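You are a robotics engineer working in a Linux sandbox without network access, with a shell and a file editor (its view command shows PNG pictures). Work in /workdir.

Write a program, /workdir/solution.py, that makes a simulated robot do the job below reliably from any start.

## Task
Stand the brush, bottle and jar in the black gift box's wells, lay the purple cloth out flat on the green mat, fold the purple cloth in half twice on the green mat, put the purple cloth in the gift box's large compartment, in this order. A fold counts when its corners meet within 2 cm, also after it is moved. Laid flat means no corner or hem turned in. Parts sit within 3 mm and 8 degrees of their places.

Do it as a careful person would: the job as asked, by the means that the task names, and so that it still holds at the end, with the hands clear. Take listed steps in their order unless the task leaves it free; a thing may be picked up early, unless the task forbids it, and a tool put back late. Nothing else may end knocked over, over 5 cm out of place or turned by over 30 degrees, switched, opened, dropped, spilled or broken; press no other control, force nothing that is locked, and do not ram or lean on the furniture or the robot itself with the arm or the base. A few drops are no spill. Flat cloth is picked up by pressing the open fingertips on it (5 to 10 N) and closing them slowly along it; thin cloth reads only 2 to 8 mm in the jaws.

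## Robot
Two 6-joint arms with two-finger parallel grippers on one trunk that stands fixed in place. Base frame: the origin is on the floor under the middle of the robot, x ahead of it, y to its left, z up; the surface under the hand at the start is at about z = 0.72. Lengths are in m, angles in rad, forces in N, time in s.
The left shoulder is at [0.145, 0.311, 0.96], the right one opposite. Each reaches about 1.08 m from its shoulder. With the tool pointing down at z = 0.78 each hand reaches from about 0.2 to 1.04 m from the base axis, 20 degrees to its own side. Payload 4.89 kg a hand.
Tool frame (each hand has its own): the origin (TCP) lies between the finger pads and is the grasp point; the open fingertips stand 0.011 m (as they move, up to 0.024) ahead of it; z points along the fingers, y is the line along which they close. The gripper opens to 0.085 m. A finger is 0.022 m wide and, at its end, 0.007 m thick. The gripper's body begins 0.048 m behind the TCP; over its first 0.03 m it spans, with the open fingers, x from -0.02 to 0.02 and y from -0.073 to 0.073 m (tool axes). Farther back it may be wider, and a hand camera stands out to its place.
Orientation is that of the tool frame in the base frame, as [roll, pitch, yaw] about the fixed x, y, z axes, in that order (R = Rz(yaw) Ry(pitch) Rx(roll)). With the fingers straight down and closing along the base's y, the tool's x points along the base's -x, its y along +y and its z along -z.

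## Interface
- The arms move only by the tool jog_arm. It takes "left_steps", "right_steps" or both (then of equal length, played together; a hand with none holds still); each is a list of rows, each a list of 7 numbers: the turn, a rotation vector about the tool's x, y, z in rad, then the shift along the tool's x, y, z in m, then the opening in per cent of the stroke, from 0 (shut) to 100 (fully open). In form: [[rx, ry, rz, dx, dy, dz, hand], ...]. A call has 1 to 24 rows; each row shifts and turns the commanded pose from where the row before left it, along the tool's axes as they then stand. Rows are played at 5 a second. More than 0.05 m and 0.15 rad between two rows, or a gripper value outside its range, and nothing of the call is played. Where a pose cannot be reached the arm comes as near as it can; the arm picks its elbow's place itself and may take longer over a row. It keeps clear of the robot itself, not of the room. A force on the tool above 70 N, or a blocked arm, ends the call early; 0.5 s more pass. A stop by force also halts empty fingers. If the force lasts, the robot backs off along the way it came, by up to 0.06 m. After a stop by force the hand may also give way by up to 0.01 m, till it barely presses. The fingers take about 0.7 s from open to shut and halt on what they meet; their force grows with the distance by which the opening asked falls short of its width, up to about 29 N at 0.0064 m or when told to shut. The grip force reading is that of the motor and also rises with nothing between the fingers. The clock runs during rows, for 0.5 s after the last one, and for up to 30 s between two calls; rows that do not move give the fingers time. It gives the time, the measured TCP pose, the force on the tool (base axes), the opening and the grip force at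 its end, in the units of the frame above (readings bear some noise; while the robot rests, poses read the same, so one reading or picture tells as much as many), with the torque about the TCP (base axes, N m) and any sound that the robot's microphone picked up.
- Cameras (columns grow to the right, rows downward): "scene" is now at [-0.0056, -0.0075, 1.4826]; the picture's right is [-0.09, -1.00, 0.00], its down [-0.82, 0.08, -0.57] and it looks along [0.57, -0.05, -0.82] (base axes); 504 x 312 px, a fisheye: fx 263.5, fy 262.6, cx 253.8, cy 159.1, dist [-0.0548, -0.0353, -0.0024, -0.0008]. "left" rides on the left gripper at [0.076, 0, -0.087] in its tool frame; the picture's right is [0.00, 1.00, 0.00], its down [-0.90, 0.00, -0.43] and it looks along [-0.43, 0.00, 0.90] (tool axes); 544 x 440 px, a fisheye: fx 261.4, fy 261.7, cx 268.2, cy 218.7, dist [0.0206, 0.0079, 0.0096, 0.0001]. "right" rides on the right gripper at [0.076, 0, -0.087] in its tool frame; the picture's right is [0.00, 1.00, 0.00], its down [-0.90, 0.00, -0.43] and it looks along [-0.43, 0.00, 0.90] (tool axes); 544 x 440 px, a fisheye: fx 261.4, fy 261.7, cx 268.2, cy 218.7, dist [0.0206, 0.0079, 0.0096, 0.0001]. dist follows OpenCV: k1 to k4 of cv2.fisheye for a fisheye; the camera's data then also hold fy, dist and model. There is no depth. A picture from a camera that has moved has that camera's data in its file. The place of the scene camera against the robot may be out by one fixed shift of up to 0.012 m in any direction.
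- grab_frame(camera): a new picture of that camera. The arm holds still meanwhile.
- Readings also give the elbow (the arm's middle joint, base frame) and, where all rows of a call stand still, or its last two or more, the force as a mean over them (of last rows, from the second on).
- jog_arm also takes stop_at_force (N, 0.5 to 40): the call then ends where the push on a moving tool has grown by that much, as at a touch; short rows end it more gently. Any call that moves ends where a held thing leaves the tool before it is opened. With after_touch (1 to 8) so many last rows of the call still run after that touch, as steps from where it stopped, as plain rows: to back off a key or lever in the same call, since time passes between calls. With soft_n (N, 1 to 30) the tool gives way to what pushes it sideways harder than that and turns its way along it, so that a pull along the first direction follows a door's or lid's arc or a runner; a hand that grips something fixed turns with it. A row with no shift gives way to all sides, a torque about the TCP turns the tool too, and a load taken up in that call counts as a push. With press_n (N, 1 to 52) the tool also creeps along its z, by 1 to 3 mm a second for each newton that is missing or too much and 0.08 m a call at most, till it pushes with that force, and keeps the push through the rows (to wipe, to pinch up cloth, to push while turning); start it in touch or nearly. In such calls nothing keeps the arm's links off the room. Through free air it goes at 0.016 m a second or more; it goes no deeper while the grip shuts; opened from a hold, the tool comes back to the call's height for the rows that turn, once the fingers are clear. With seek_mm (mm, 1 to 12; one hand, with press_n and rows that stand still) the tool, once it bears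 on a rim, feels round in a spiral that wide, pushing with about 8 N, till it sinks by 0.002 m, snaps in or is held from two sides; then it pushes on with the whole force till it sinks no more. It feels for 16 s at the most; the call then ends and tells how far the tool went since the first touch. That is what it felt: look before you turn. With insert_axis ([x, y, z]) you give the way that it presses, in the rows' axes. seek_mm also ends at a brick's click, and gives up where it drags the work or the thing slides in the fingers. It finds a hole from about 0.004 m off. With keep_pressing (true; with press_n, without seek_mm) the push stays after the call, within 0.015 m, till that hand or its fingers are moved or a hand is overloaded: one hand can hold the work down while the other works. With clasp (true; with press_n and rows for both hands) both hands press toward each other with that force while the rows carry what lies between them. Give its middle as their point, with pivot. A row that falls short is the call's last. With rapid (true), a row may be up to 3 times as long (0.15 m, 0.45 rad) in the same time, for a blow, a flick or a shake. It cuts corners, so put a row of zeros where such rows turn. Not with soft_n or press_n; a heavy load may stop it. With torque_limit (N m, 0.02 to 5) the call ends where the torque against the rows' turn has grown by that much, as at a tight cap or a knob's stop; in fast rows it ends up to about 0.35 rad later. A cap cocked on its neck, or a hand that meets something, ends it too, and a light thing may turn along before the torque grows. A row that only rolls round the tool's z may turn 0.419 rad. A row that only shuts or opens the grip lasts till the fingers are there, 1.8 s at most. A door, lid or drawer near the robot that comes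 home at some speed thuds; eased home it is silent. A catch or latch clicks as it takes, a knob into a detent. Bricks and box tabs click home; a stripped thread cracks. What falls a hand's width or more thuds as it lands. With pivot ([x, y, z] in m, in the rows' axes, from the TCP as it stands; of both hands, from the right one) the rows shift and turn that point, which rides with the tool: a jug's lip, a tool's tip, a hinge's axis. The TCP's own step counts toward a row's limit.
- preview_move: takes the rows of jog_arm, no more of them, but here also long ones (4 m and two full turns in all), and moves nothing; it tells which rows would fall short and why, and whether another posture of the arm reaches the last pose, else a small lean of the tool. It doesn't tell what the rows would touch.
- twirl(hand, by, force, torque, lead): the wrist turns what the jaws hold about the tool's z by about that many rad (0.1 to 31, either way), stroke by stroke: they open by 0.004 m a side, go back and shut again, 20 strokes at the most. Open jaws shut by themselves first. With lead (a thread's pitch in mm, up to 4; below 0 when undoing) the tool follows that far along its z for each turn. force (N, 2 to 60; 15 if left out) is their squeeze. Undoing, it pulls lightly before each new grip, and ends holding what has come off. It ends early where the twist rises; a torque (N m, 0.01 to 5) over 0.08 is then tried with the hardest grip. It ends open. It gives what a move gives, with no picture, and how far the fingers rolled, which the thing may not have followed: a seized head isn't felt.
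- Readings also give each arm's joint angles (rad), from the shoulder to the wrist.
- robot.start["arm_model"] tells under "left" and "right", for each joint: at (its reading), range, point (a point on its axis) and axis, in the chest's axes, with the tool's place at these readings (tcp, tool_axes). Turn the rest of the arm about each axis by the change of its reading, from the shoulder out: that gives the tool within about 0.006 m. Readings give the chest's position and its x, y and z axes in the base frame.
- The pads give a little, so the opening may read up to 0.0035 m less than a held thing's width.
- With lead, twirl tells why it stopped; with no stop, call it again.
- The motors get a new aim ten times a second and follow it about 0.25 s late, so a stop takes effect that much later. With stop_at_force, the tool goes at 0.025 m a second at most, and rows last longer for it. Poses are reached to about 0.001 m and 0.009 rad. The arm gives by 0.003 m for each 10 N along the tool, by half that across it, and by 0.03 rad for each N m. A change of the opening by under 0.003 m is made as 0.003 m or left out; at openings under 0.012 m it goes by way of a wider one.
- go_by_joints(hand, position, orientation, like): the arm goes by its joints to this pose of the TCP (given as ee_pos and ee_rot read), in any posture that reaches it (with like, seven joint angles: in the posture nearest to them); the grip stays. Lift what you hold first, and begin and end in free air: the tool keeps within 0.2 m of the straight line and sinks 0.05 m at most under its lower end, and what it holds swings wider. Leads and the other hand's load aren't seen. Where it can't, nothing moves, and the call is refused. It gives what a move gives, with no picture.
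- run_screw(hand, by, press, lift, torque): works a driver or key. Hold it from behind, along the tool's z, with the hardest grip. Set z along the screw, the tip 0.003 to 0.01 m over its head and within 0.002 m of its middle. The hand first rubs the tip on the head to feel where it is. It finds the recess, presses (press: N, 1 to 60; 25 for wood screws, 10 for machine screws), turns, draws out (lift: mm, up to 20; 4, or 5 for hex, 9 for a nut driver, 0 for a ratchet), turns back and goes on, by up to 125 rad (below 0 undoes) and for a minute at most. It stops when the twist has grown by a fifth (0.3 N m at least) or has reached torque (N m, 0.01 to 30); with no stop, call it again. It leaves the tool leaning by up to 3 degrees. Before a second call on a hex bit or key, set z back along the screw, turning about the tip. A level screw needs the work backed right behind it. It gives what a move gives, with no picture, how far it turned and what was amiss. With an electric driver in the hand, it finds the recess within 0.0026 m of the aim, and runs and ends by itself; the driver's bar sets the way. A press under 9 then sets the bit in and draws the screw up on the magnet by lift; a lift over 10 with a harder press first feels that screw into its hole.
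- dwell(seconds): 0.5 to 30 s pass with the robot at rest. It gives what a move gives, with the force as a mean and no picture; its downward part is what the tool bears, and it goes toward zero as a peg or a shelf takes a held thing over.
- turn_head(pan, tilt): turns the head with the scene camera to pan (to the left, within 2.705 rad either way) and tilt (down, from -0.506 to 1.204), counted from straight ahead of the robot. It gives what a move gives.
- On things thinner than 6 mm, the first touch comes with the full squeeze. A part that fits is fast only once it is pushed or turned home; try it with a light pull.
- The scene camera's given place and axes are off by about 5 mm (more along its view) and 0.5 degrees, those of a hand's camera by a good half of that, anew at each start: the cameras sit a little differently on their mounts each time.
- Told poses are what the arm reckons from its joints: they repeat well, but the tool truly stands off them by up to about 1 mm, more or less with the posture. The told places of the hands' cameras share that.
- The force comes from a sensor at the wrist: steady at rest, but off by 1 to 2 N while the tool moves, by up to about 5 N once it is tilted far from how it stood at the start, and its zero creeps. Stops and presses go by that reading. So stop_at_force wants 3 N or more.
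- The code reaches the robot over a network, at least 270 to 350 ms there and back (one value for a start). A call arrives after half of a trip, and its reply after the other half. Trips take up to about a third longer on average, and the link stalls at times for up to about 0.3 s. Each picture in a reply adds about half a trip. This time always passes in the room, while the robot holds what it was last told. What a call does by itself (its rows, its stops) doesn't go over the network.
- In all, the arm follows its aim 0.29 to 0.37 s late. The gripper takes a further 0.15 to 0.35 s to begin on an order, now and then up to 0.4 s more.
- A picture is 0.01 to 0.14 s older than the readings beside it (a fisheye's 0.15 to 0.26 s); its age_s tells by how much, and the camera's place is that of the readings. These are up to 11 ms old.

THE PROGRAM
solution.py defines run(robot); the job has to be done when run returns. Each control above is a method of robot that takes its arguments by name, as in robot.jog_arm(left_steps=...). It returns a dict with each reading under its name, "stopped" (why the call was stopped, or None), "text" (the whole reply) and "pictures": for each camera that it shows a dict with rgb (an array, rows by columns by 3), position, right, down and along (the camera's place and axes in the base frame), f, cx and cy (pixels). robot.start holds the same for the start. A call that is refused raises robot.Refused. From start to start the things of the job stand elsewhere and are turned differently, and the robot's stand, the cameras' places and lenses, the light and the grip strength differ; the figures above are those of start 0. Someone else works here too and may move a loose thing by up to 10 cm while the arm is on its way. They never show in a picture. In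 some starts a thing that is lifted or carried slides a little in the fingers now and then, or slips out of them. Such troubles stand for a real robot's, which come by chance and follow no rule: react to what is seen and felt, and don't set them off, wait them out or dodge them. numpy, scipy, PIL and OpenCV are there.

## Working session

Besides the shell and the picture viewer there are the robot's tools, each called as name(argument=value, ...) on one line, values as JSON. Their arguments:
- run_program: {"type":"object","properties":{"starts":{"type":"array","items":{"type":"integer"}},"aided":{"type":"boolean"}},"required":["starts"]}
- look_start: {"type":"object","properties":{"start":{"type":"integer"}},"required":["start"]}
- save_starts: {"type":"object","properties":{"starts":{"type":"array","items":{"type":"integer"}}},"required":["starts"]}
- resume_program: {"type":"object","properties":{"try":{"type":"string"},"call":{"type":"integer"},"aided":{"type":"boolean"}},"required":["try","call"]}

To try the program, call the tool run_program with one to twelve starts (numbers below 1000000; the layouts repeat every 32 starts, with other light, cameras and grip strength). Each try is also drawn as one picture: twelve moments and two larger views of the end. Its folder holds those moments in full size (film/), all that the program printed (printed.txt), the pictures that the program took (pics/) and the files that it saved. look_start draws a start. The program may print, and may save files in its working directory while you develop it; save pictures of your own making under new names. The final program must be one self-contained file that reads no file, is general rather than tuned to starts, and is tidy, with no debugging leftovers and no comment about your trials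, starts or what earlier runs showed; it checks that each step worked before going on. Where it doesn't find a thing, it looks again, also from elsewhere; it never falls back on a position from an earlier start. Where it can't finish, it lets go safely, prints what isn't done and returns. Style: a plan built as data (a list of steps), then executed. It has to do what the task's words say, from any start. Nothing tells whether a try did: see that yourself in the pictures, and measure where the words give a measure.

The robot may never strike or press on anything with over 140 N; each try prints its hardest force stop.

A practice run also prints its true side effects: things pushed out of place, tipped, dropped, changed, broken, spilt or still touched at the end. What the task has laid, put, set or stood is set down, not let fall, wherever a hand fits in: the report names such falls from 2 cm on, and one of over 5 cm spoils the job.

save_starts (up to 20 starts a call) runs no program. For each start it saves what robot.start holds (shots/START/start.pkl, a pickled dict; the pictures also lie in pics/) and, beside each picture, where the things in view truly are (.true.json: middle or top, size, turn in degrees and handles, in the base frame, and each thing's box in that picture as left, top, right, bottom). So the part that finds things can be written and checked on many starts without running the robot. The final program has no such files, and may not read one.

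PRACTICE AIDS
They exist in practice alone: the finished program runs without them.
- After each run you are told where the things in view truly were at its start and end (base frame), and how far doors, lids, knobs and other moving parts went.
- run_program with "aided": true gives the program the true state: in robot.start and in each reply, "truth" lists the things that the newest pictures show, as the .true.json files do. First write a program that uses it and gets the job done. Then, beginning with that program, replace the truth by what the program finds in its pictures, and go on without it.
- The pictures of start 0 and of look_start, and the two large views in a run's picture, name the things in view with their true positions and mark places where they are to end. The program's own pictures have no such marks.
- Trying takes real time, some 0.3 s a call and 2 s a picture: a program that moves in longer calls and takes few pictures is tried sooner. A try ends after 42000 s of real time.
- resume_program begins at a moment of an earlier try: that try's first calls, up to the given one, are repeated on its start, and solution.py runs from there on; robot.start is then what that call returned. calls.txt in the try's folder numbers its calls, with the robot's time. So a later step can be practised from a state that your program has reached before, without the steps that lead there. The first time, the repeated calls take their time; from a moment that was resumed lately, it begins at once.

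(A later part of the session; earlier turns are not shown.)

View /workdir/v/scenes0.png

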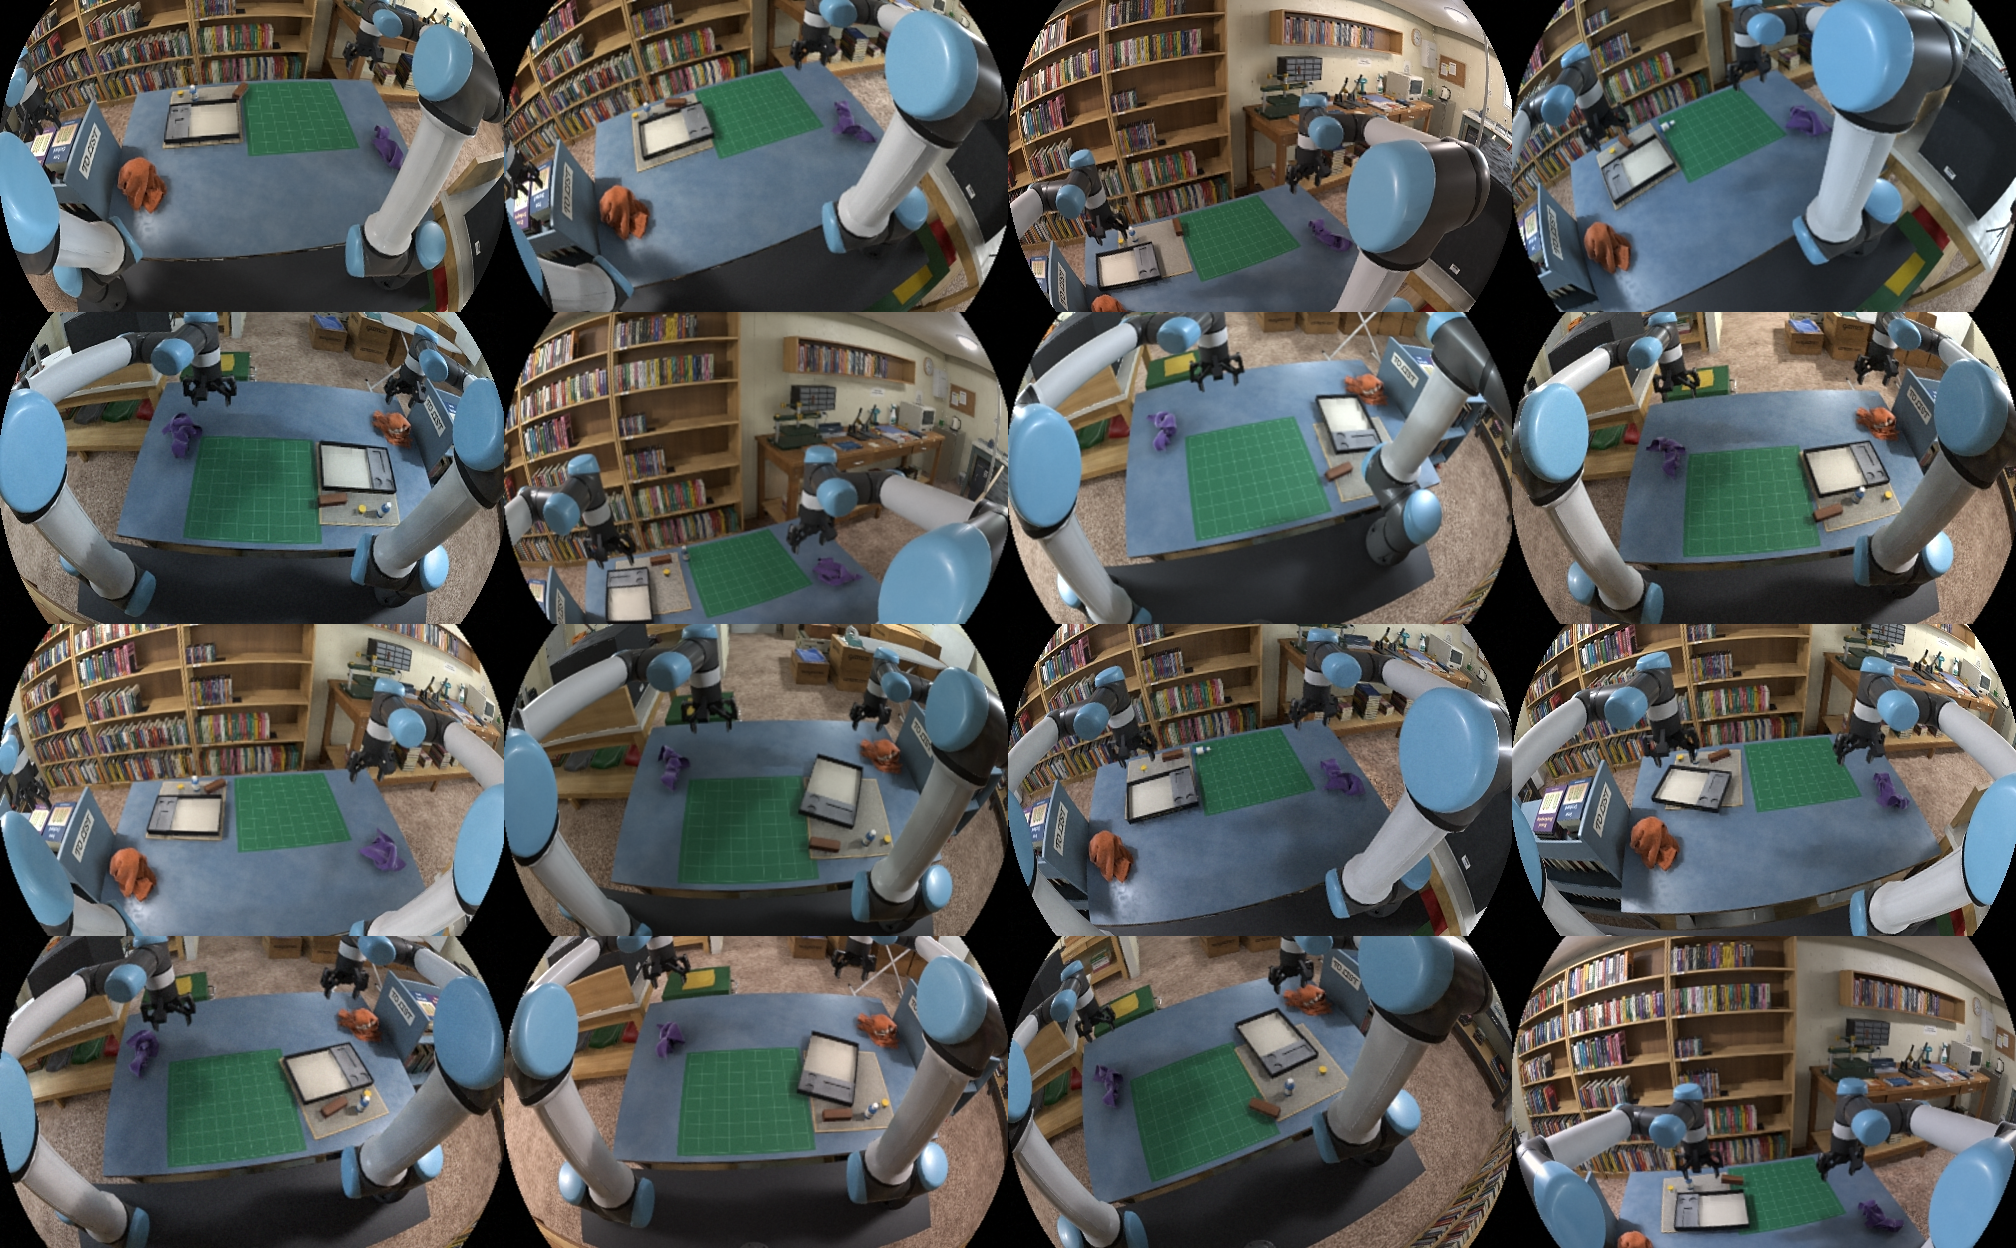

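```bash
cd /workdir; cat > /tmp/summ.py <<'E'
import json,pickle,glob
def f(t):
    if t is None: return '-'
    c=t.get('centre',t.get('top'))
    s='(%.2f %.2f'%(c[0],c[1])
    if 'yaw' in t: s+=' y%d'%t['yaw']
    if t.get('tilt'): s+=' T%d'%t['tilt']
    if 'foot_top_z' in t and t['foot_top_z'][0]!=0.728: s+=' z%.3f'%t['foot_top_z'][0]
    return s+')'
names=set()
for i in range(32):
    s=pickle.load(open(f'shots/{i}/start.pkl','rb'))
    seen={}
    for c in ['scene','right','left']:
        for t in json.load(open(f'shots/{i}/pics/000_{c}.true.json'))['things']:
            seen.setdefault(t['name'],t); names.add(t['name'])
    g=seen.get
    print(i,'box',f(g('black gift box')),'br',f(g('velvet brush')),'bo',f(g('cleaner bottle')),'jar',f(g('stylus gel jar')),'cl',f(g('purple cloth')),'mat',f(g('green mat')), 'L',[round(x,2) for x in s['left_ee_pos']],'R',[round(x,2) for x in s['right_ee_pos']])
print(names)
E
python3 /tmp/summ.py
```

```text
0 box (0.73 0.13 y90) br (0.90 -0.03 y61 T10 z0.720) bo (0.88 0.17 y-15) jar - cl (0.54 -0.60) mat (0.76 -0.26 y90) L [0.43, 0.54, 1.1] R [0.67, -0.43, 1.03]
1 box (0.75 0.04 y-89) br (0.91 0.01 y154) bo (0.89 0.14 y81) jar (0.91 0.20 y-132) cl (0.53 -0.64) mat (0.76 -0.31 y90) L [0.44, 0.51, 1.04] R [0.56, -0.42, 1.04]
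2 box (0.75 0.20 y-89) br (0.92 -0.08 y-91) bo (0.92 0.14 y170) jar (0.91 0.21 y146) cl (0.58 -0.65) mat (0.81 -0.31 y90) L [0.64, 0.16, 1.0] R [0.56, -0.48, 1.07]
3 box (0.72 0.08 y97) br (0.89 0.09 y-68) bo (0.88 -0.12 y7 T90 z0.717) jar (0.88 0.16 y-37) cl (0.56 -0.63) mat (0.76 -0.31 y90) L [0.56, 0.07, 1.05] R [0.58, -0.38, 1.02]
4 box (0.51 -0.37 y-93) br (0.38 -0.25 y-173) bo (0.33 -0.43 y108) jar (0.34 -0.35 y72) cl (0.64 0.31) mat (0.44 0.01 y-90) L [0.54, 0.14, 1.0] R [0.58, -0.45, 1.03]
5 box (0.72 0.20 y-4) br (0.90 0.03 y179) bo (0.89 -0.09 y-97 z0.720) jar (0.81 0.01 y-163) cl (0.56 -0.63) mat (0.76 -0.31 y90) L [0.55, 0.12, 1.07] R [0.48, -0.42, 1.03]
6 box (0.56 -0.51 y175) br (0.35 -0.38 y-169) bo (0.32 -0.55 y84) jar (0.28 -0.60 y-83) cl (0.70 0.20) mat (0.44 -0.09 y-90) L [0.56, -0.03, 1.02] R [0.26, -0.9, 1.05]
7 box (0.51 -0.37 y-85) br (0.33 -0.25 y12) bo (0.37 -0.37 y177) jar (0.37 -0.49 y-48) cl (0.64 0.31) mat (0.44 0.01 y-90) L [0.65, 0.2, 1.02] R [0.6, -0.41, 1.07]
8 box (0.73 0.21 y86) br (0.90 0.10 y-147) bo (0.89 0.18 y-3) jar (0.90 0.25 y-101) cl (0.46 -0.53) mat (0.76 -0.21 y90) L [0.41, 0.57, 1.13] R [0.52, -0.37, 1.06]
9 box (0.56 -0.32 y156) br (0.34 -0.24 y-16) bo (0.34 -0.39 y-95) jar (0.33 -0.47 y-95) cl (0.70 0.31) mat (0.44 0.01 y-90) L [0.55, 0.09, 1.05] R [0.64, -0.41, 0.98]
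10 box (0.69 0.17 y-87) br (0.90 0.10 y-180) bo (0.90 -0.03 y-2 T90 z0.713) jar (0.86 0.24 y88) cl (0.56 -0.54) mat (0.76 -0.21 y90) L [0.58, 0.16, 1.02] R [0.55, -0.36, 1.05]
11 box (0.76 0.15 y-110) br (0.94 0.03 y22) bo (0.92 0.14 y69) jar (0.95 0.21 y85) cl (0.58 -0.66) mat (0.81 -0.31 y90) L [0.54, 0.13, 1.06] R [0.48, -0.35, 1.04]
12 box (0.50 -0.36 y-81) br (0.35 -0.33 y-159) bo (0.34 -0.43 y-81) jar (0.38 -0.47 y-109) cl (0.71 0.35) mat (0.44 0.01 y-90) L [0.54, 0.14, 1.01] R [0.57, -0.36, 1.04]
13 box (0.54 -0.31 y160) br (0.34 -0.29 y-2) bo (0.33 -0.41 y-92) jar (0.37 -0.49 y-63) cl (0.73 0.31) mat (0.44 0.01 y-90) L [0.65, 0.22, 1.06] R [0.66, -0.35, 1.07]
14 box (0.57 -0.35 y-175) br (0.32 -0.20 y-50 T8 z0.720) bo (0.35 -0.30 y68) jar (0.37 -0.45 y74) cl (0.66 0.32) mat (0.44 0.01 y-90) L [0.67, 0.23, 0.98] R [0.56, -0.39, 0.99]
15 box (0.73 0.06 y88) br (0.91 -0.05 y169 T7 z0.720) bo (0.89 0.14 y42) jar (0.88 0.23 y-98) cl (0.51 -0.58) mat (0.81 -0.26 y90) L [0.64, 0.05, 1.01] R [0.53, -0.35, 1.03]
16 box (0.72 -0.01 y82) br (0.87 -0.18 y-118) bo (0.92 0.03 y174) jar (0.91 0.10 y37) cl (0.45 -0.76) mat (0.76 -0.41 y90) L [0.46, 0.46, 1.03] R [0.53, -0.51, 1.0]
17 box (0.71 0.09 y97) br (0.91 0.01 y-146) bo (0.86 0.10 y-128) jar (0.86 0.20 y-24) cl (0.48 -0.61) mat (0.76 -0.26 y90) L [0.43, 0.53, 1.05] R [0.47, -0.36, 1.06]
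18 box (0.52 -0.35 y-106) br (0.37 -0.20 y-16 T7 z0.720) bo (0.31 -0.38 y-75) jar (0.38 -0.50 y-5) cl (0.69 0.32) mat (0.44 0.01 y-90) L [0.67, 0.22, 1.02] R [0.58, -0.35, 1.0]
19 box (0.73 -0.04 y92) br (0.92 -0.12 y-169) bo (0.94 0.00 y154) jar (0.90 0.09 y-51) cl (0.58 -0.68) mat (0.81 -0.36 y90) L [0.44, 0.49, 1.03] R [0.39, -0.44, 1.03]
20 box (0.68 0.06 y89) br (0.91 0.03 y73 T11 z0.720) bo (0.87 0.21 y126) jar (0.81 0.24 y2) cl (0.50 -0.53) mat (0.76 -0.21 y90) L [0.64, 0.14, 1.01] R [0.56, -0.37, 1.05]
21 box (0.48 -0.36 y-84) br (0.29 -0.25 y-155) bo (0.34 -0.41 y31) jar (0.33 -0.35 y-129) cl (0.67 0.32) mat (0.44 0.01 y-90) L [0.54, 0.16, 1.02] R [0.59, -0.38, 1.05]
22 box (0.69 0.25 y88) br (0.86 0.13 y-149) bo (0.80 0.04 y155) jar (0.86 0.29 y-165) cl (0.48 -0.53) mat (0.76 -0.21 y90) L [0.66, 0.13, 1.01] R [0.68, -0.43, 1.06]
23 box (0.73 -0.04 y84) br (0.85 -0.18 y179) bo (0.90 -0.01 y62) jar (0.88 0.07 y-144) cl (0.54 -0.70) mat (0.76 -0.41 y90) L [0.44, 0.47, 1.01] R [0.47, -0.52, 1.02]
24 box (0.72 0.10 y-2) br (0.94 0.01 y-91) bo (0.90 0.13 y0) jar (0.72 0.25 y152) cl (0.53 -0.56) mat (0.81 -0.26 y90) L [0.43, 0.54, 1.04] R [0.61, -0.36, 1.06]
25 box (0.49 -0.67 y102) br (0.36 -0.42 y-135) bo (0.31 -0.69 y123) jar (0.33 -0.55 y147) cl (0.67 0.10) mat (0.44 -0.19 y-90) L [0.47, -0.06, 1.02] R [0.42, -0.44, 0.97]
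26 box (0.69 0.08 y94) br (0.85 0.02 y-162) bo (0.87 0.19 y47) jar (0.82 0.19 y56) cl (0.52 -0.58) mat (0.76 -0.31 y90) L [0.62, 0.12, 0.98] R [0.56, -0.47, 1.06]
27 box (0.69 0.29 y-100) br (0.88 0.02 y174 T9 z0.720) bo (0.85 0.23 y68) jar (0.91 0.31 y84) cl (0.49 -0.52) mat (0.76 -0.21 y90) L [0.64, 0.15, 1.03] R [0.49, -0.26, 1.05]
28 box (0.75 0.11 y93) br (0.84 -0.12 y-157) bo (0.89 -0.03 y92) jar (0.90 0.15 y-104) cl (0.55 -0.68) mat (0.81 -0.36 y90) L [0.61, 0.01, 0.98] R [0.47, -0.48, 1.0]
29 box (0.70 0.13 y-91) br (0.88 -0.06 y47 T10 z0.720) bo (0.89 0.14 y66) jar (0.89 0.20 y43) cl (0.57 -0.63) mat (0.76 -0.31 y90) L [0.56, 0.05, 1.05] R [0.59, -0.48, 1.05]
30 box (0.72 0.01 y83) br (0.86 -0.13 y-123) bo (0.87 0.07 y10) jar (0.89 0.00 y16) cl (0.46 -0.65) mat (0.76 -0.36 y90) L [0.56, 0.04, 1.06] R [0.47, -0.46, 0.98]
31 box (0.90 -0.12 y-118) br (0.65 -0.22 y34 T8 z0.720) bo (0.75 -0.34 y-13) jar (0.85 -0.43 y-45) cl (0.53 0.38) mat (0.59 0.04 y-45) L [0.6, 0.32, 1.01] R [0.51, -0.23, 1.06]
{"gift box's large compartment", 'orange t-shirt', 'care set board', 'paperback book', 'velvet brush', 'stylus gel jar', 'black gift box', 'cleaner bottle', 'purple cloth', 'green mat'}
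```

look_start(start=4)

```text
t: 0.0
left_ee_pos: [0.5425, 0.1404, 0.9974]
left_ee_rot: [-3.142, 0.0, -3.141]
left_force: [0.0, 0.0, 0.0]
left_moment: [0.0, 0.0, 0.0]
left_opening: 0.085
left_grasp_force: 0.0
left_joint angles: [0.283, 0.176, 0.0, 1.756, 1.932, 1.571, 0.283]
left_elbow: [0.1299, 0.392, 1.3779]
right_ee_pos: [0.5781, -0.4461, 1.0252]
right_ee_rot: [-3.141, -0.002, -3.141]
right_force: [0.0, 0.0, 0.0]
right_moment: [0.0, 0.0, 0.0]
right_opening: 0.085
right_grasp_force: 0.0
right_joint angles: [-0.312, 0.065, 0.0, 1.81, 1.873, 1.571, -0.312]
right_elbow: [0.0882, -0.422, 1.384]
chest position: [-0.0, 0.0, 0.9602]
chest axes: [[1.0, 0.0, 0.0], [0.0, 1.0, 0.0], [0.0, 0.0, 1.0]]
head pan, tilt: [0.038, 0.995]
pictures: runs/003_start4/pics/000_scene.png, runs/003_start4/pics/000_right.png, runs/003_start4/pics/000_left.png
```

```bash
cd /workdir; python3 -c "
from PIL import Image
W=Image.new('RGB',(1088+756,880))
W.paste(Image.open('runs/003_start4/pics/000_right.png').resize((1088,880),Image.LANCZOS),(0,0))
W.paste(Image.open('runs/003_start4/pics/000_scene.png').resize((756,468),Image.LANCZOS),(1088,0))
W.paste(Image.open('shots/31/pics/000_scene.png').resize((665,412),Image.LANCZOS),(1088,468))
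W.save('v/a.png')
"
```

```text
(no output)
```

View /workdir/v/a.png

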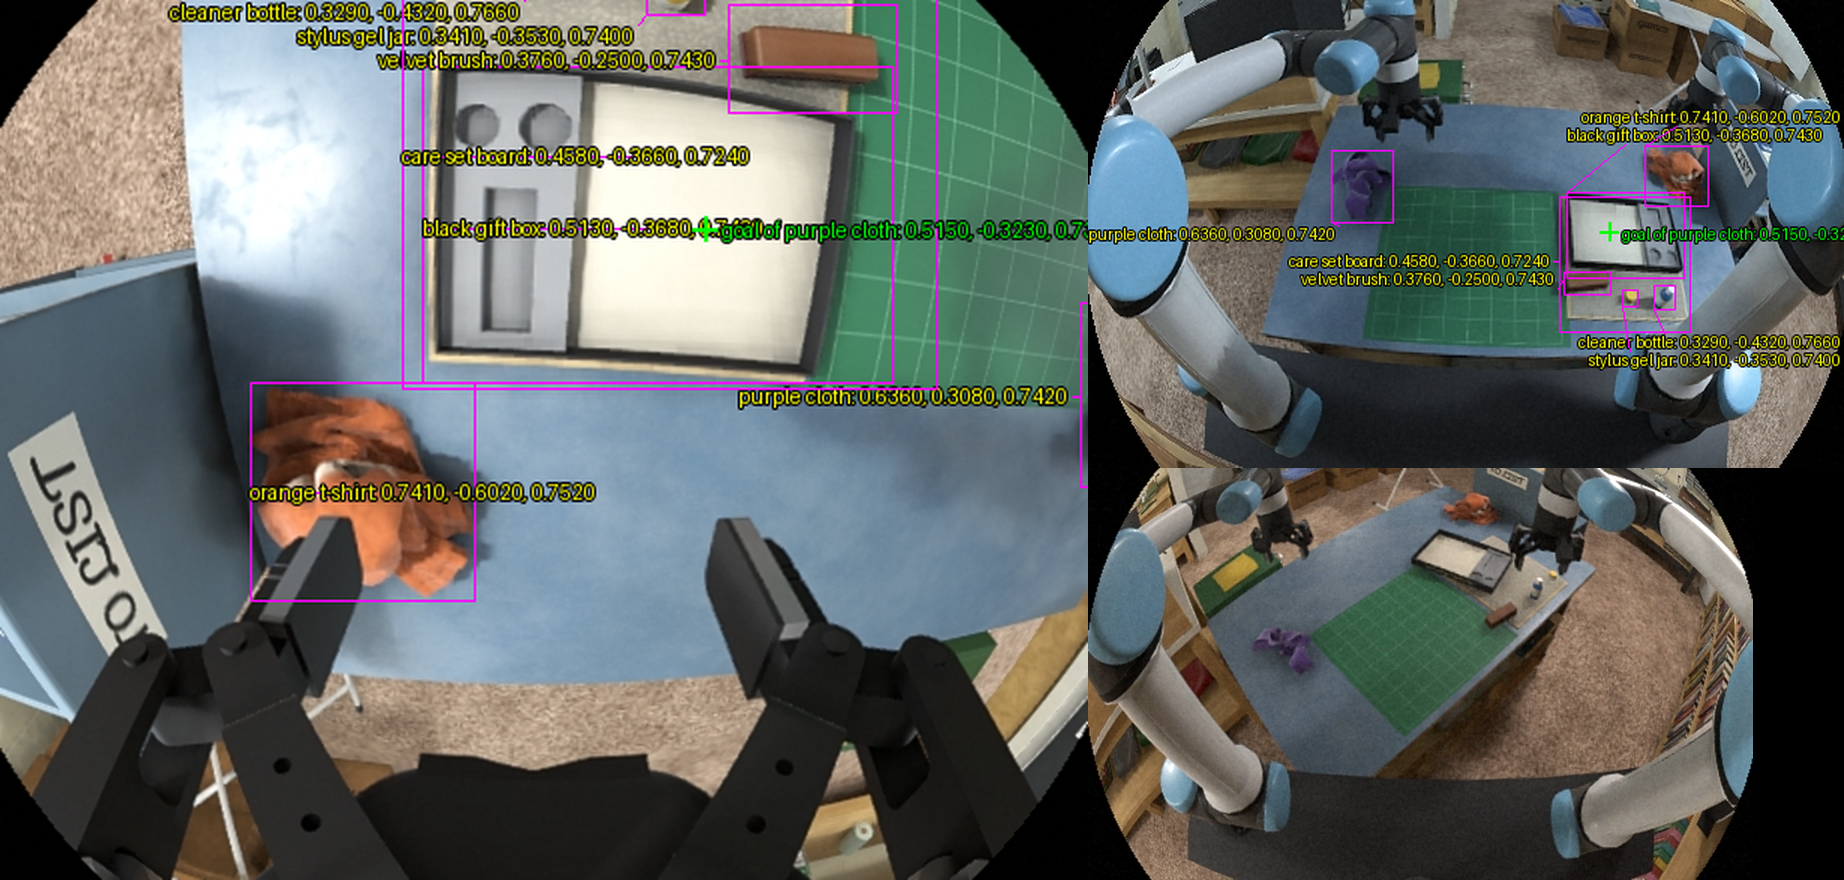

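```bash
mkdir -p /workdir/dev && cd /workdir && cat > dev/base.py <<'E'
import time
import numpy as np
import cv2
from scipy.spatial.transform import Rotation as Rot

HANDS = ("left", "right")
UP = np.array([0.0, 0.0, 1.0])


def unit(v):
    v = np.asarray(v, float)
    return v / (np.linalg.norm(v) + 1e-12)


def wrap(a, period=2 * np.pi):
    return (a + period / 2) % period - period / 2


def down(yaw=0.0, lean=0.0):
    """Tool axes, fingers down; the camera looks toward `yaw`, `lean` tips the fingers that way."""
    return (Rot.from_euler("z", yaw) * Rot.from_euler("y", np.pi - lean)).as_matrix()


class View:
    def __init__(self, pic):
        self.rgb = np.ascontiguousarray(pic["rgb"])
        self.pos = np.array(pic["position"], float)
        self.R = np.array([pic["right"], pic["down"], pic["along"]], float).T
        self.f = np.array([pic["f"], pic.get("fy", pic["f"])], float)
        self.c = np.array([pic["cx"], pic["cy"]], float)
        self.k = np.array(pic.get("dist", [0, 0, 0, 0]), float)

    def _bend(self, t):
        t2 = t * t
        k = self.k
        return t * (1 + t2 * (k[0] + t2 * (k[1] + t2 * (k[2] + t2 * k[3]))))

    def project(self, pts):
        q = (np.asarray(pts, float) - self.pos) @ self.R
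        r = np.hypot(q[..., 0], q[..., 1]) + 1e-12
        t = np.minimum(np.arctan2(r, q[..., 2]), 1.35)
        return q[..., :2] * (self._bend(t) / r)[..., None] * self.f + self.c

    def rays(self, px):
        d = (np.asarray(px, float) - self.c) / self.f
        r = np.hypot(d[..., 0], d[..., 1]) + 1e-12
        grid = np.linspace(0, 1.35, 1400)
        t = np.interp(r, self._bend(grid), grid)
        q = np.concatenate([d * (np.sin(t) / r)[..., None], np.cos(t)[..., None]], -1)
        return q @ self.R.T

    def on_plane(self, px, z):
        d = self.rays(px)
        return self.pos + d * ((z - self.pos[2]) / np.minimum(d[..., 2], -1e-3))[..., None]

    def ortho(self, centre, half, z, res=0.001, yaw=0.0):
        n = int(round(2 * half / res))
        a = (np.arange(n) - (n - 1) / 2) * res
        u, v = np.meshgrid(a, -a)
        c, s = np.cos(yaw), np.sin(yaw)
        P = np.stack([centre[0] + c * u - s * v, centre[1] + s * u + c * v, np.full_like(u, z)], -1)
        px = self.project(P).astype(np.float32)
        return cv2.remap(self.rgb, px[..., 0], px[..., 1], cv2.INTER_CUBIC)


class Bot:
    def __init__(self, robot):
        self.robot = robot
        self.r = robot.start
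        self.grip = {h: 100.0 for h in HANDS}
        self.truth = robot.start.get("truth")

    def take(self, r):
        self.r = {**self.r, **r}
        if r.get("truth"):
            self.truth = r["truth"]
        return r

    def pos(self, h):
        return np.array(self.r[h + "_ee_pos"], float)

    def rot(self, h):
        return Rot.from_euler("xyz", self.r[h + "_ee_rot"]).as_matrix()

    def force(self, h):
        return np.array(self.r[h + "_force"], float)

    def opening(self, h):
        return self.r[h + "_opening"]

    def look(self, cam):
        r = self.robot.grab_frame(camera=cam)
        if r.get("truth"):
            self.truth = r["truth"]
        self.last_pic = r["pictures"][cam]
        return View(r["pictures"][cam])

    def play(self, paths, **kw):
        """paths: hand -> list of (position, axes, grip), one per row."""
        n = max(len(p) for p in paths.values())
        rows = {}
        for h, path in paths.items():
            p, R = self.pos(h), self.rot(h)
            out = []
            for q, S, g in list(path) + [path[-1]] * (n - len(path)):
                out.append([*Rot.from_matrix(R.T @ S).as_rotvec(), *(R.T @ (q - p)), g])
                p, R = q, S
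            rows[h] = np.array(out)
        for i in range(0, n, 24):
            r = self.take(self.robot.jog_arm(**{h + "_steps": rows[h][i:i + 24].tolist() for h in rows}, **kw))
            for h in rows:
                self.grip[h] = float(rows[h][min(i + 24, n) - 1][6])
            if r.get("stopped"):
                break
        return r

    def move(self, goals, step=0.045, turn=0.14, hold=0, **kw):
        """goals: hand -> list of waypoints (position, axes or None, grip or None)."""
        paths = {h: [] for h in goals}
        cur = {h: (self.pos(h), self.rot(h), self.grip[h]) for h in goals}
        for k in range(max(len(w) for w in goals.values())):
            legs, n = {}, 1
            for h, w in goals.items():
                p, R, g = cur[h]
                q, S, e = (tuple(w[min(k, len(w) - 1)]) + (None, None))[:3]
                q = p if q is None else np.array(q, float)
                S = R if S is None else S
                e = g if e is None else e
                rv = Rot.from_matrix(R.T @ S).as_rotvec()
                n = max(n, int(np.ceil(np.linalg.norm(q - p) / step)), int(np.ceil(np.linalg.norm(rv) / turn)))
                legs[h] = (p, R, q, rv, e)
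                cur[h] = (q, S, e)
            for h, (p, R, q, rv, e) in legs.items():
                for i in range(1, n + 1):
                    paths[h].append((p + (q - p) * i / n, R @ Rot.from_rotvec(rv * i / n).as_matrix(), e))
        for h in paths:
            paths[h] += [paths[h][-1]] * hold
        return self.play(paths, **kw)

    def go(self, h, p=None, R=None, g=None, **kw):
        return self.move({h: [(p, R, g)]}, **kw)
E
cat > dev/e1.py <<'E'
import pickle, os
def run(robot):
    b = Bot(robot)
    print(os.getcwd(), os.listdir('.'), os.cpu_count())
    T = {t['name']: t for t in (b.truth if isinstance(b.truth, list) else b.truth['things'])}
    print(list(T))
    box = np.array(T['black gift box']['centre']); cl = np.array(T['purple cloth']['centre'])
    def rep(tag, r, h, want):
        print(tag, r['t'], r['stopped'], np.round(b.pos(h) - want, 4), b.r[h+'_ee_rot'], list(r.get('pictures', {})), b.force(h))
    w = box + [0, -0.05, 0.16]
    r = b.move({'right': [(w, down(0))], 'left': [(cl + [0, 0, 0.2], down(0))]}); rep('a', r, 'right', w)
    print(r['text'])
    b.look('right'); b.look('left'); b.look('scene')
    w = box + [0, -0.1, 0.08]
    r = b.go('right', w, down(0.7)); rep('b', r, 'right', w)
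    b.look('right')
    w = np.array([0.36, -0.38, 0.87])
    r = b.go('right', w, down(0)); rep('c', r, 'right', w)
    b.look('right')
    w = np.array([0.36, -0.38, 0.85])
    r = b.go('right', w, down(-1.57, 0.5)); rep('d', r, 'right', w)
    b.look('right')
    r = b.go('right', [0.5, -0.4, 1.0], down(0))
    r = b.go('left', [cl[0], cl[1], 0.75], down(0), step=0.02)
    r = b.go('left', None, None, 0, hold=4); print(r['text'])
    r = b.go('left', [0.55, 0.05, 1.1]); print(r['text'])
    b.look('scene'); b.look('left')
    print(b.truth)
    r = b.go('right', [0.55, -0.25, 0.93], down(1.57, 1.2))
    b.look('right')
E
cat dev/base.py dev/e1.py > solution.py
```

```text
(no output)
```

run_program(starts=[4], aided=true)

```text
start 4: the program ran to its end; ended at 31 s after 18 calls; force stops 0; side effects: care cloth is still touched; picture: runs/004_start4/film.png
truly, at the start (base frame, m): black gift box middle [0.513, -0.368, 0.743], turned -93.0 degrees; velvet brush middle [0.376, -0.25, 0.743], turned -173.0 degrees; cleaner bottle middle [0.329, -0.432, 0.766], turned 108.0 degrees; stylus gel jar middle [0.341, -0.353, 0.74], turned 72.0 degrees; purple cloth middle [0.636, 0.308, 0.742], its own corners [[0.543, 0.268, 0.721], [0.634, 0.323, 0.721], [0.65, 0.391, 0.722], [0.638, 0.231, 0.721]], 21% lying open; green mat top [0.44, 0.01, 0.72], turned -90.0 degrees; gift box's large compartment top [0.515, -0.323, 0.732], turned -93.0 degrees; care set board middle [0.458, -0.366, 0.724], turned -93.0 degrees; orange t-shirt middle [0.741, -0.602, 0.752], its own corners (two of the hem, then the upper outer ends) [[0.745, -0.681, 0.721], [0.737, -0.609, 0.721], [0.839, -0.553, 0.721], [0.664, -0.657, 0.721]], the middle of its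 top edge [0.763, -0.518, 0.725], 20% lying open
truly, at the end (base frame, m): black gift box middle [0.513, -0.368, 0.743], turned -93.0 degrees; velvet brush middle [0.376, -0.25, 0.743], turned -173.0 degrees; cleaner bottle middle [0.329, -0.432, 0.766], turned 108.0 degrees; stylus gel jar middle [0.341, -0.353, 0.74], turned 72.0 degrees; purple cloth middle [0.544, 0.057, 1.06], its own corners [[0.447, 0.046, 1.011], [0.548, 0.058, 1.058], [0.552, 0.021, 0.959], [0.574, 0.002, 1.005]], 13% lying open; green mat top [0.44, 0.01, 0.72], turned -90.0 degrees; gift box's large compartment top [0.515, -0.323, 0.732], turned -93.0 degrees; care set board middle [0.458, -0.366, 0.724], turned -93.0 degrees; orange t-shirt middle [0.741, -0.602, 0.752], its own corners (two of the hem, then the upper outer ends) [[0.745, -0.681, 0.721], [0.737, -0.609, 0.721], [0.839, -0.553, 0.721], [0.664, -0.657, 0.721]], the middle of its top edge [0.763, -0.518, 0.725], 20% lying open
67]
chest position: [-0.0, 0.0, 0.9602]
chest axes: [[1.0, 0.0, 0.0001], [0.0, 1.0, 0.0], [-0.0001, 0.0, 1.0]]
head pan, tilt: [0.038, 0.995]
t: 25.5
left_ee_pos: [0.5493, 0.0508, 1.1002]
left_ee_rot: [3.141, 0.0, -3.141]
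left_force: [-0.2, 0.2, -0.5]
left_moment: [-0.04, -0.03, -0.02]
left_opening: 0.0113
left_grasp_force: 34.4
left_joint angles: [0.426, 0.255, 0.0, 1.389, 1.644, 1.571, 0.426]
left_elbow: [0.1549, 0.3692, 1.3711]
right_ee_pos: [0.4995, -0.4003, 1.0008]
right_ee_rot: [-3.14, 0.002, 3.14]
right_force: [0.3, -0.5, -0.5]
right_moment: [0.04, 0.05, -0.01]
right_opening: 0.085
right_grasp_force: 0.0
right_joint angles: [-0.265, -0.113, 0.0, 2.049, 1.939, 1.571, -0.264]
right_elbow: [0.016, -0.4012, 1.382]
left joints allow a turn about the tool's z of: [3.491, -2.618]
chest position: [-0.0, 0.0, 0.9602]
chest axes: [[1.0, 0.0, 0.0], [0.0, 1.0, 0.0], [0.0, 0.0, 1.0]]
head pan, tilt: [0.038, 0.995]
[{'name': 'black gift box', 'centre': [0.513, -0.368, 0.743], 'size': [0.29, 0.2, 0.03], 'yaw': -93.0, 'tilt': 0, 'foot_top_z': [0.728, 0.758]}, {'name': 'velvet brush', 'centre': [0.376, -0.25, 0.743], 'size': [0.034, 0.1, 0.03], 'yaw': -173.0, 'tilt': 0, 'foot_top_z': [0.728, 0.758]}, {'name': 'cleaner bottle', 'centre': [0.329, -0.432, 0.766], 'size': [0.032, 0.032, 0.076], 'yaw': 108.0, 'tilt': 0, 'foot_top_z': [0.728, 0.804]}, {'name': 'stylus gel jar', 'centre': [0.341, -0.353, 0.74], 'size': [0.028, 0.028, 0.024], 'yaw': 72.0, 'tilt': 0, 'foot_top_z': [0.728, 0.752]}, {'name': 'purple cloth', 'centre': [0.545, 0.057, 1.06], 'corners': [[0.465, 0.028, 1.079], [0.605, 0.032, 1.007], [0.614, 0.114, 1.016], [0.447, 0.046, 1.011]], 'top_z': 1.121, 'own_corners': [[0.447, 0.046, 1.011], [0.548, 0.058, 1.058], [0.555, 0.022, 0.959], [0.576, 0.002, 1.005]], 'lies_open': 0.13}, {'name': 'green mat', 'top': [0.44, 0.01, 0.72], 'size': [0.44, 0.42], 'yaw': -90.0}, {'name': "gift box's large compartment", 'top': [0.515, -0.323, 0.732], 'size': [0.19, 0.19], 'yaw': -93.0}, {'name': 'care set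 board', 'centre': [0.458, -0.366, 0.724], 'size': [0.31, 0.34, 0.008], 'yaw': -93.0, 'tilt': 0, 'foot_top_z': [0.72, 0.728]}, {'name': 'orange t-shirt', 'centre': [0.741, -0.602, 0.752], 'corners': [[0.69, -0.703, 0.724], [0.858, -0.555, 0.728], [0.785, -0.503, 0.722], [0.641, -0.673, 0.723]], 'top_z': 0.831, 'own_corners': [[0.745, -0.681, 0.721], [0.737, -0.609, 0.721], [0.839, -0.553, 0.721], [0.664, -0.657, 0.721]], 'lies_open': 0.2, 'neck': [0.763, -0.518, 0.725]}]
```

```bash
cd /workdir; ls -R runs/004_start4; head -c 2500 runs/004_start4/printed.txt; cat runs/004_start4/calls.txt | cut -c1-200
```

```text
runs/004_start4:
calls.txt
film
film.png
pics
printed.txt
solution.py

runs/004_start4/film:
00_0s.png
01_3s.png
02_3s.png
03_8s.png
04_8s.png
05_16s.png
06_16s.png
07_23s.png
08_23s.png
09_26s.png
10_26s.png
11_31s.png

runs/004_start4/pics:
000_left.json
000_left.png
000_right.json
000_right.png
000_scene.json
000_scene.png
002_right.json
002_right.png
003_left.json
003_left.png
004_scene.json
004_scene.png
006_right.json
006_right.png
008_right.json
008_right.png
011_right.json
011_right.png
018_scene.json
018_scene.png
019_left.json
019_left.png
021_right.json
021_right.png
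/workdir/runs/004_start4 ['.link', 'solution.py', 'printed.txt', 'pics'] 2
['black gift box', 'velvet brush', 'cleaner bottle', 'stylus gel jar', 'purple cloth', 'green mat', "gift box's large compartment", 'care set board', 'orange t-shirt']
a 1.8 None [ 0.     -0.0001  0.0002] [-3.141, 0.0, -3.141] [] [ 0.4 -0.7 -0.6]
t: 1.8
left_ee_pos: [0.6363, 0.3083, 0.9423]
left_ee_rot: [-3.138, -0.002, -3.142]
left_force: [-0.2, -0.1, 0.2]
left_moment: [0.04, -0.03, 0.0]
left_opening: 0.085
left_grasp_force: 0.0
left_joint angles: [-0.04, 0.297, 0.0, 1.756, 2.053, 1.567, -0.04]
left_elbow: [0.185, 0.4182, 1.366]
right_ee_pos: [0.513, -0.4181, 0.9032]
right_ee_rot: [-3.141, 0.0, -3.141]
right_force: [0.4, -0.7, -0.6]
right_moment: [0.09, 0.05, 0.01]
right_opening: 0.085
right_grasp_force: 0.0
right_joint angles: [-0.297, 0.052, 0.0, 2.175, 2.227, 1.571, -0.297]
right_elbow: [0.0839, -0.4201, 1.384]
left joints allow a turn about the tool's z of: [2.967, -2.967]
right joints allow a turn about the tool's z of: [3.316, -2.618]
chest position: [-0.0001, 0.0, 0.9602]
chest axes: [[1.0, 0.0, 0.0001], [0.0, 1.0, 0.0001], [-0.0001, -0.0001, 1.0]]
head pan, tilt: [0.038, 0.995]
b 5.2 None [ 0.0002 -0.0003 -0.0002] [3.14, 0.0, -2.44] [] [-0.2 -1.2 -0.4]
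c 7.9 None [ 0.0001  0.0005 -0.0004] [-3.138, 0.007, 3.134] [] [-0.1 -0.7 -0.8]
d 11.8 None [-0.0002  0.0003 -0.0001] [-3.133, 0.496, 1.583] [] [ 0.4 -0.5 -1.9]
t: 22.6
left_ee_pos: [0.6361, 0.3075, 0.7508]
left_ee_rot: [3.141, 0.002, -3.141]
left_force: [-0.1, -0.1, 3.0]
left_mean force: [-0.08, 0.01, 1.57]
left_moment: [-0.02, 0.01, 0.02]
left_opening: 0.0113
left_grasp_force: 35.8
left_joint angles: [-0.038, 0.604, 0.0, 1.911, 2.515, 1.571, -0.038]
left_elbow: [0.3009, 0.422, 1.3099]
right_ee_pos: [0.4994, -0.4003, 1.0008]
right_ee_rot: [-3.14, 0.004, 3.14]
right_force: [0.2, -0.3, -0.5]
right_mean force: [0.13, -0.18, -0.43]
right_moment: [0.0, 0.04, 0.01]
right_opening: 0.085
right_grasp_force: 0.0
right_joint angles: [-0.265, -0.113, 0.0, 2.049, 1.939, 1.571, -0.264]
right_elbow: [0.016, -0.4012, 1.382]
left joints allow a turn about the tool's z of: [2.967, -2.967]
chest position: [-0.0, 0.0, 0.9602]
chest axes: [[1.0, 0.0, 0.0001], [0.0, 1.0, 0.0], [-0.0001, 0.0, 1.0]]
head pan, tilt: [0.038, 0.995]
t: 25.5
left_ee_pos: [0.5493, 0.0508, 1.1002]
left_ee_rot: [3.141, 0.0, -3.141]
left_force: [-0.2, 0.2, -0.5]
left_moment: [-0.04, -0.03, -0.02]
left_opening: 0.0113
left_grasp_force: 34.4
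left_joint angles: [0.426, 0.255,1 1.8 s jog_arm
2 2.1 s grab_frame
3 2.6 s grab_frame
4 3.1 s grab_frame
5 5.2 s jog_arm
6 5.6 s grab_frame
7 7.9 s jog_arm
8 8.2 s grab_frame
9 11.8 s jog_arm
10 12.2 s grab_frame
11 15.7 s jog_arm
12 18.6 s jog_arm
13 22.6 s jog_arm
14 25.5 s jog_arm
15 25.9 s grab_frame
16 26.4 s grab_frame
17 30.3 s jog_arm
18 30.6 s grab_frame
```

```bash
cd /workdir; cat > dev/mont.py <<'E'
import sys
from PIL import Image, ImageDraw
import os
def mont(files,out,cols=3,scale=1.0):
    ims=[Image.open(f).convert('RGB') for f in files]
    w=int(max(i.width for i in ims)*scale); h=int(max(i.height for i in ims)*scale)
    rows=(len(ims)+cols-1)//cols
    W=Image.new('RGB',(w*cols,h*rows))
    for k,i in enumerate(ims):
        s=min(w/i.width,h/i.height)
        i=i.resize((int(i.width*s),int(i.height*s)),Image.LANCZOS)
        ImageDraw.Draw(i).text((2,2),os.path.basename(files[k])[:-4],fill=(255,255,0))
        W.paste(i,((k%cols)*w,(k//cols)*h))
    W.save(out)
if __name__=='__main__':
    mont(sys.argv[3:],'/workdir/v/a.png',int(sys.argv[1]),float(sys.argv[2]))
E
P=runs/004_start4/pics; python3 dev/mont.py 3 1.15 $P/002_right.png $P/003_left.png $P/008_right.png $P/011_right.png $P/018_scene.png $P/021_right.png
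```

```text
(no output)
```

View /workdir/v/a.png

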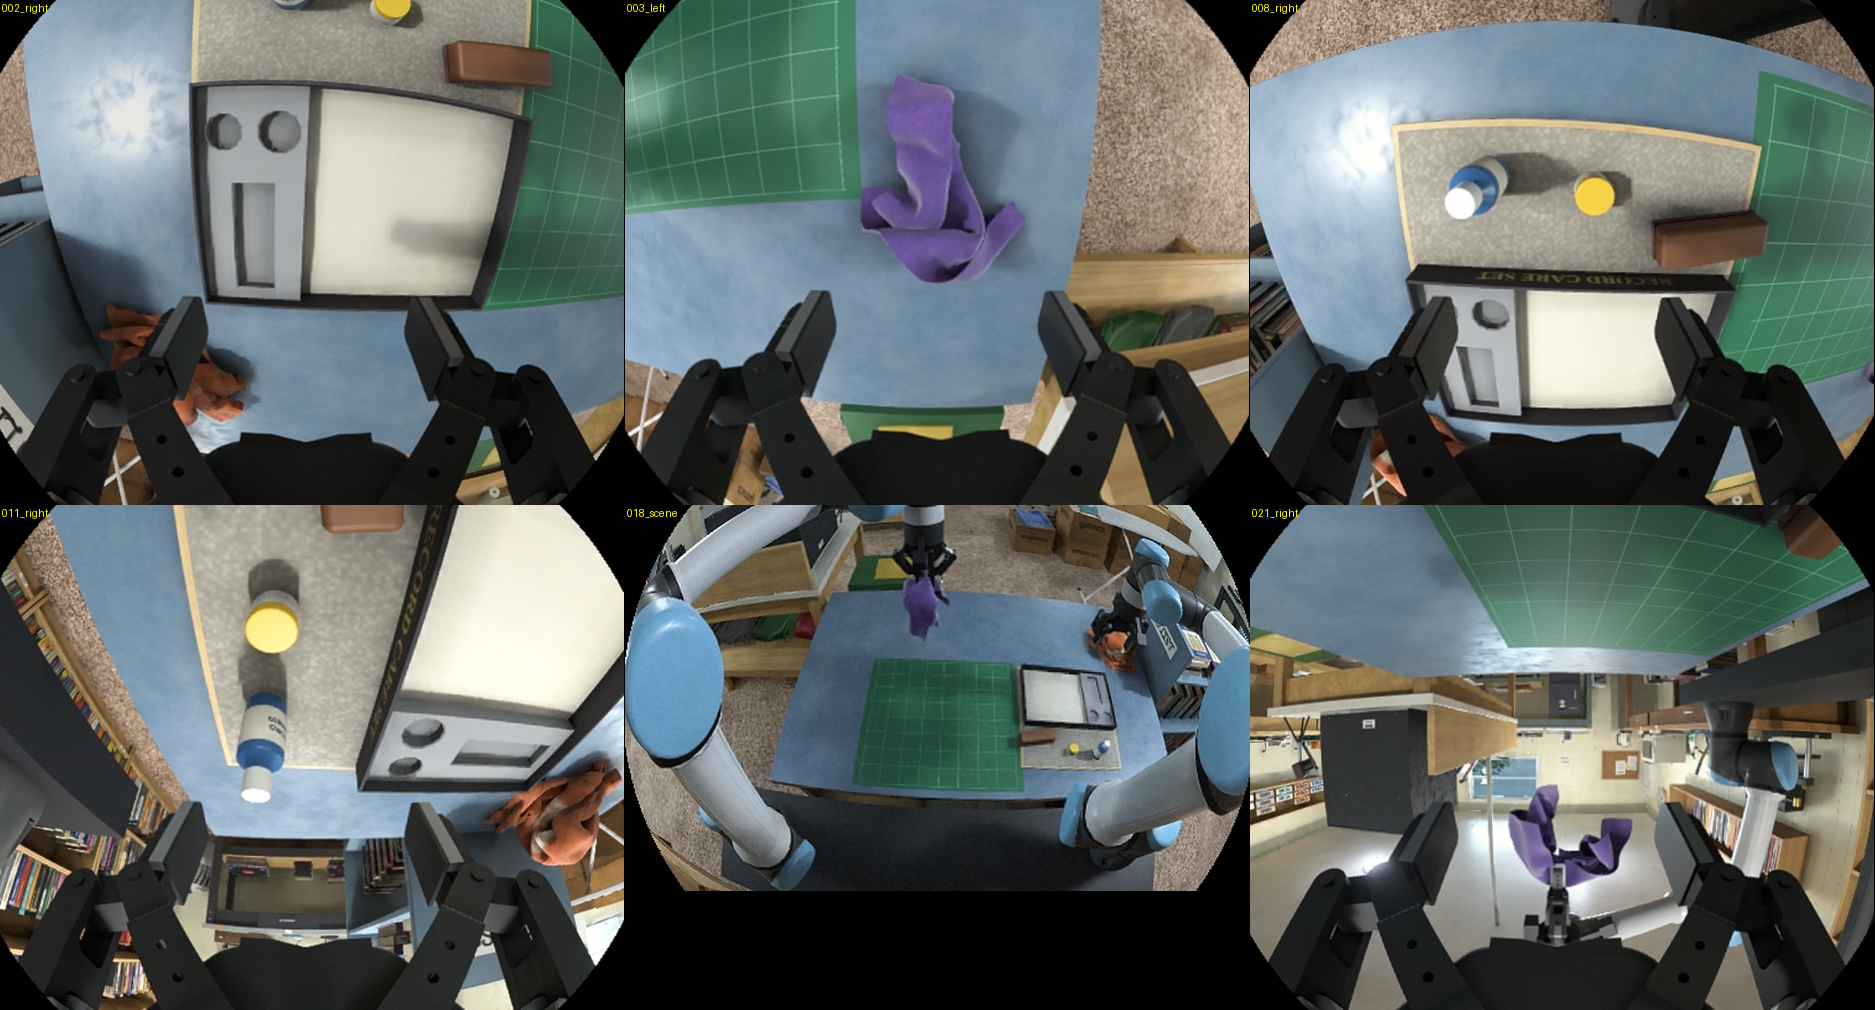

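```bash
cd /workdir && cat > dev/aid.py <<'E'

def T(b, name):
    for t in b.truth:
        if t['name'] == name:
            return t
def cloth(b, tag=''):
    t = T(b, 'purple cloth')
    if t is None:
        print(tag, 'no cloth'); return None
    c = np.array(t['own_corners'])
    print(tag, 't', b.r['t'], 'own', t['own_corners'], 'open', t['lies_open'], 'top', t['top_z'], 'sides', np.round(np.linalg.norm(c - np.roll(c, -1, 0), axis=1), 3), {k: v for k, v in t.items() if k not in ('name','centre','corners','own_corners','lies_open','top_z','box')})
    return c
E
cat > dev/e2.py <<'E'
def run(robot):
    t0 = time.time()
    b = Bot(robot)
    c = cloth(b)
    p = np.array([0.555, 0.27, 0.80])
    b.move({'left': [(p, down(0), 70)], 'right': [([0.55, -0.3, 0.98], down(1.57, 1.2))]})
    b.look('left')
    r = b.go('left', p - [0, 0, 0.08], step=0.01, stop_at_force=5); print(r['stopped'], b.pos('left'), b.force('left'))
    b.look('left')
    r = b.go('left', None, None, 0, hold=3); print(b.opening('left'), b.pos('left'), b.force('left'))
    b.go('left', [0.55, 0.1, 1.2]); print(b.opening('left'))
    b.look('right'); b.look('scene'); cloth(b, 'hang')
    p = b.pos('left'); R = b.rot('left')
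    path = []
    for i in range(4):
        path += [(p + [0.1, 0, 0], R, 0)] * 2 + [(p, R, 0)] * 2
    b.play({'left': path}, rapid=True)
    b.look('right'); b.look('scene'); cloth(b, 'shaken')
    b.move({'left': [([0.55, 0.1, 1.0], None), ([0.45, -0.08, 0.75], None)]})
    b.go('left', None, None, 60, hold=3)
    b.go('left', [0.5, 0.0, 0.95], None, 100)
    b.look('left'); cloth(b, 'laid')
    print(time.time() - t0)
E
cat dev/base.py dev/aid.py dev/e2.py > solution.py
```

```text
(no output)
```

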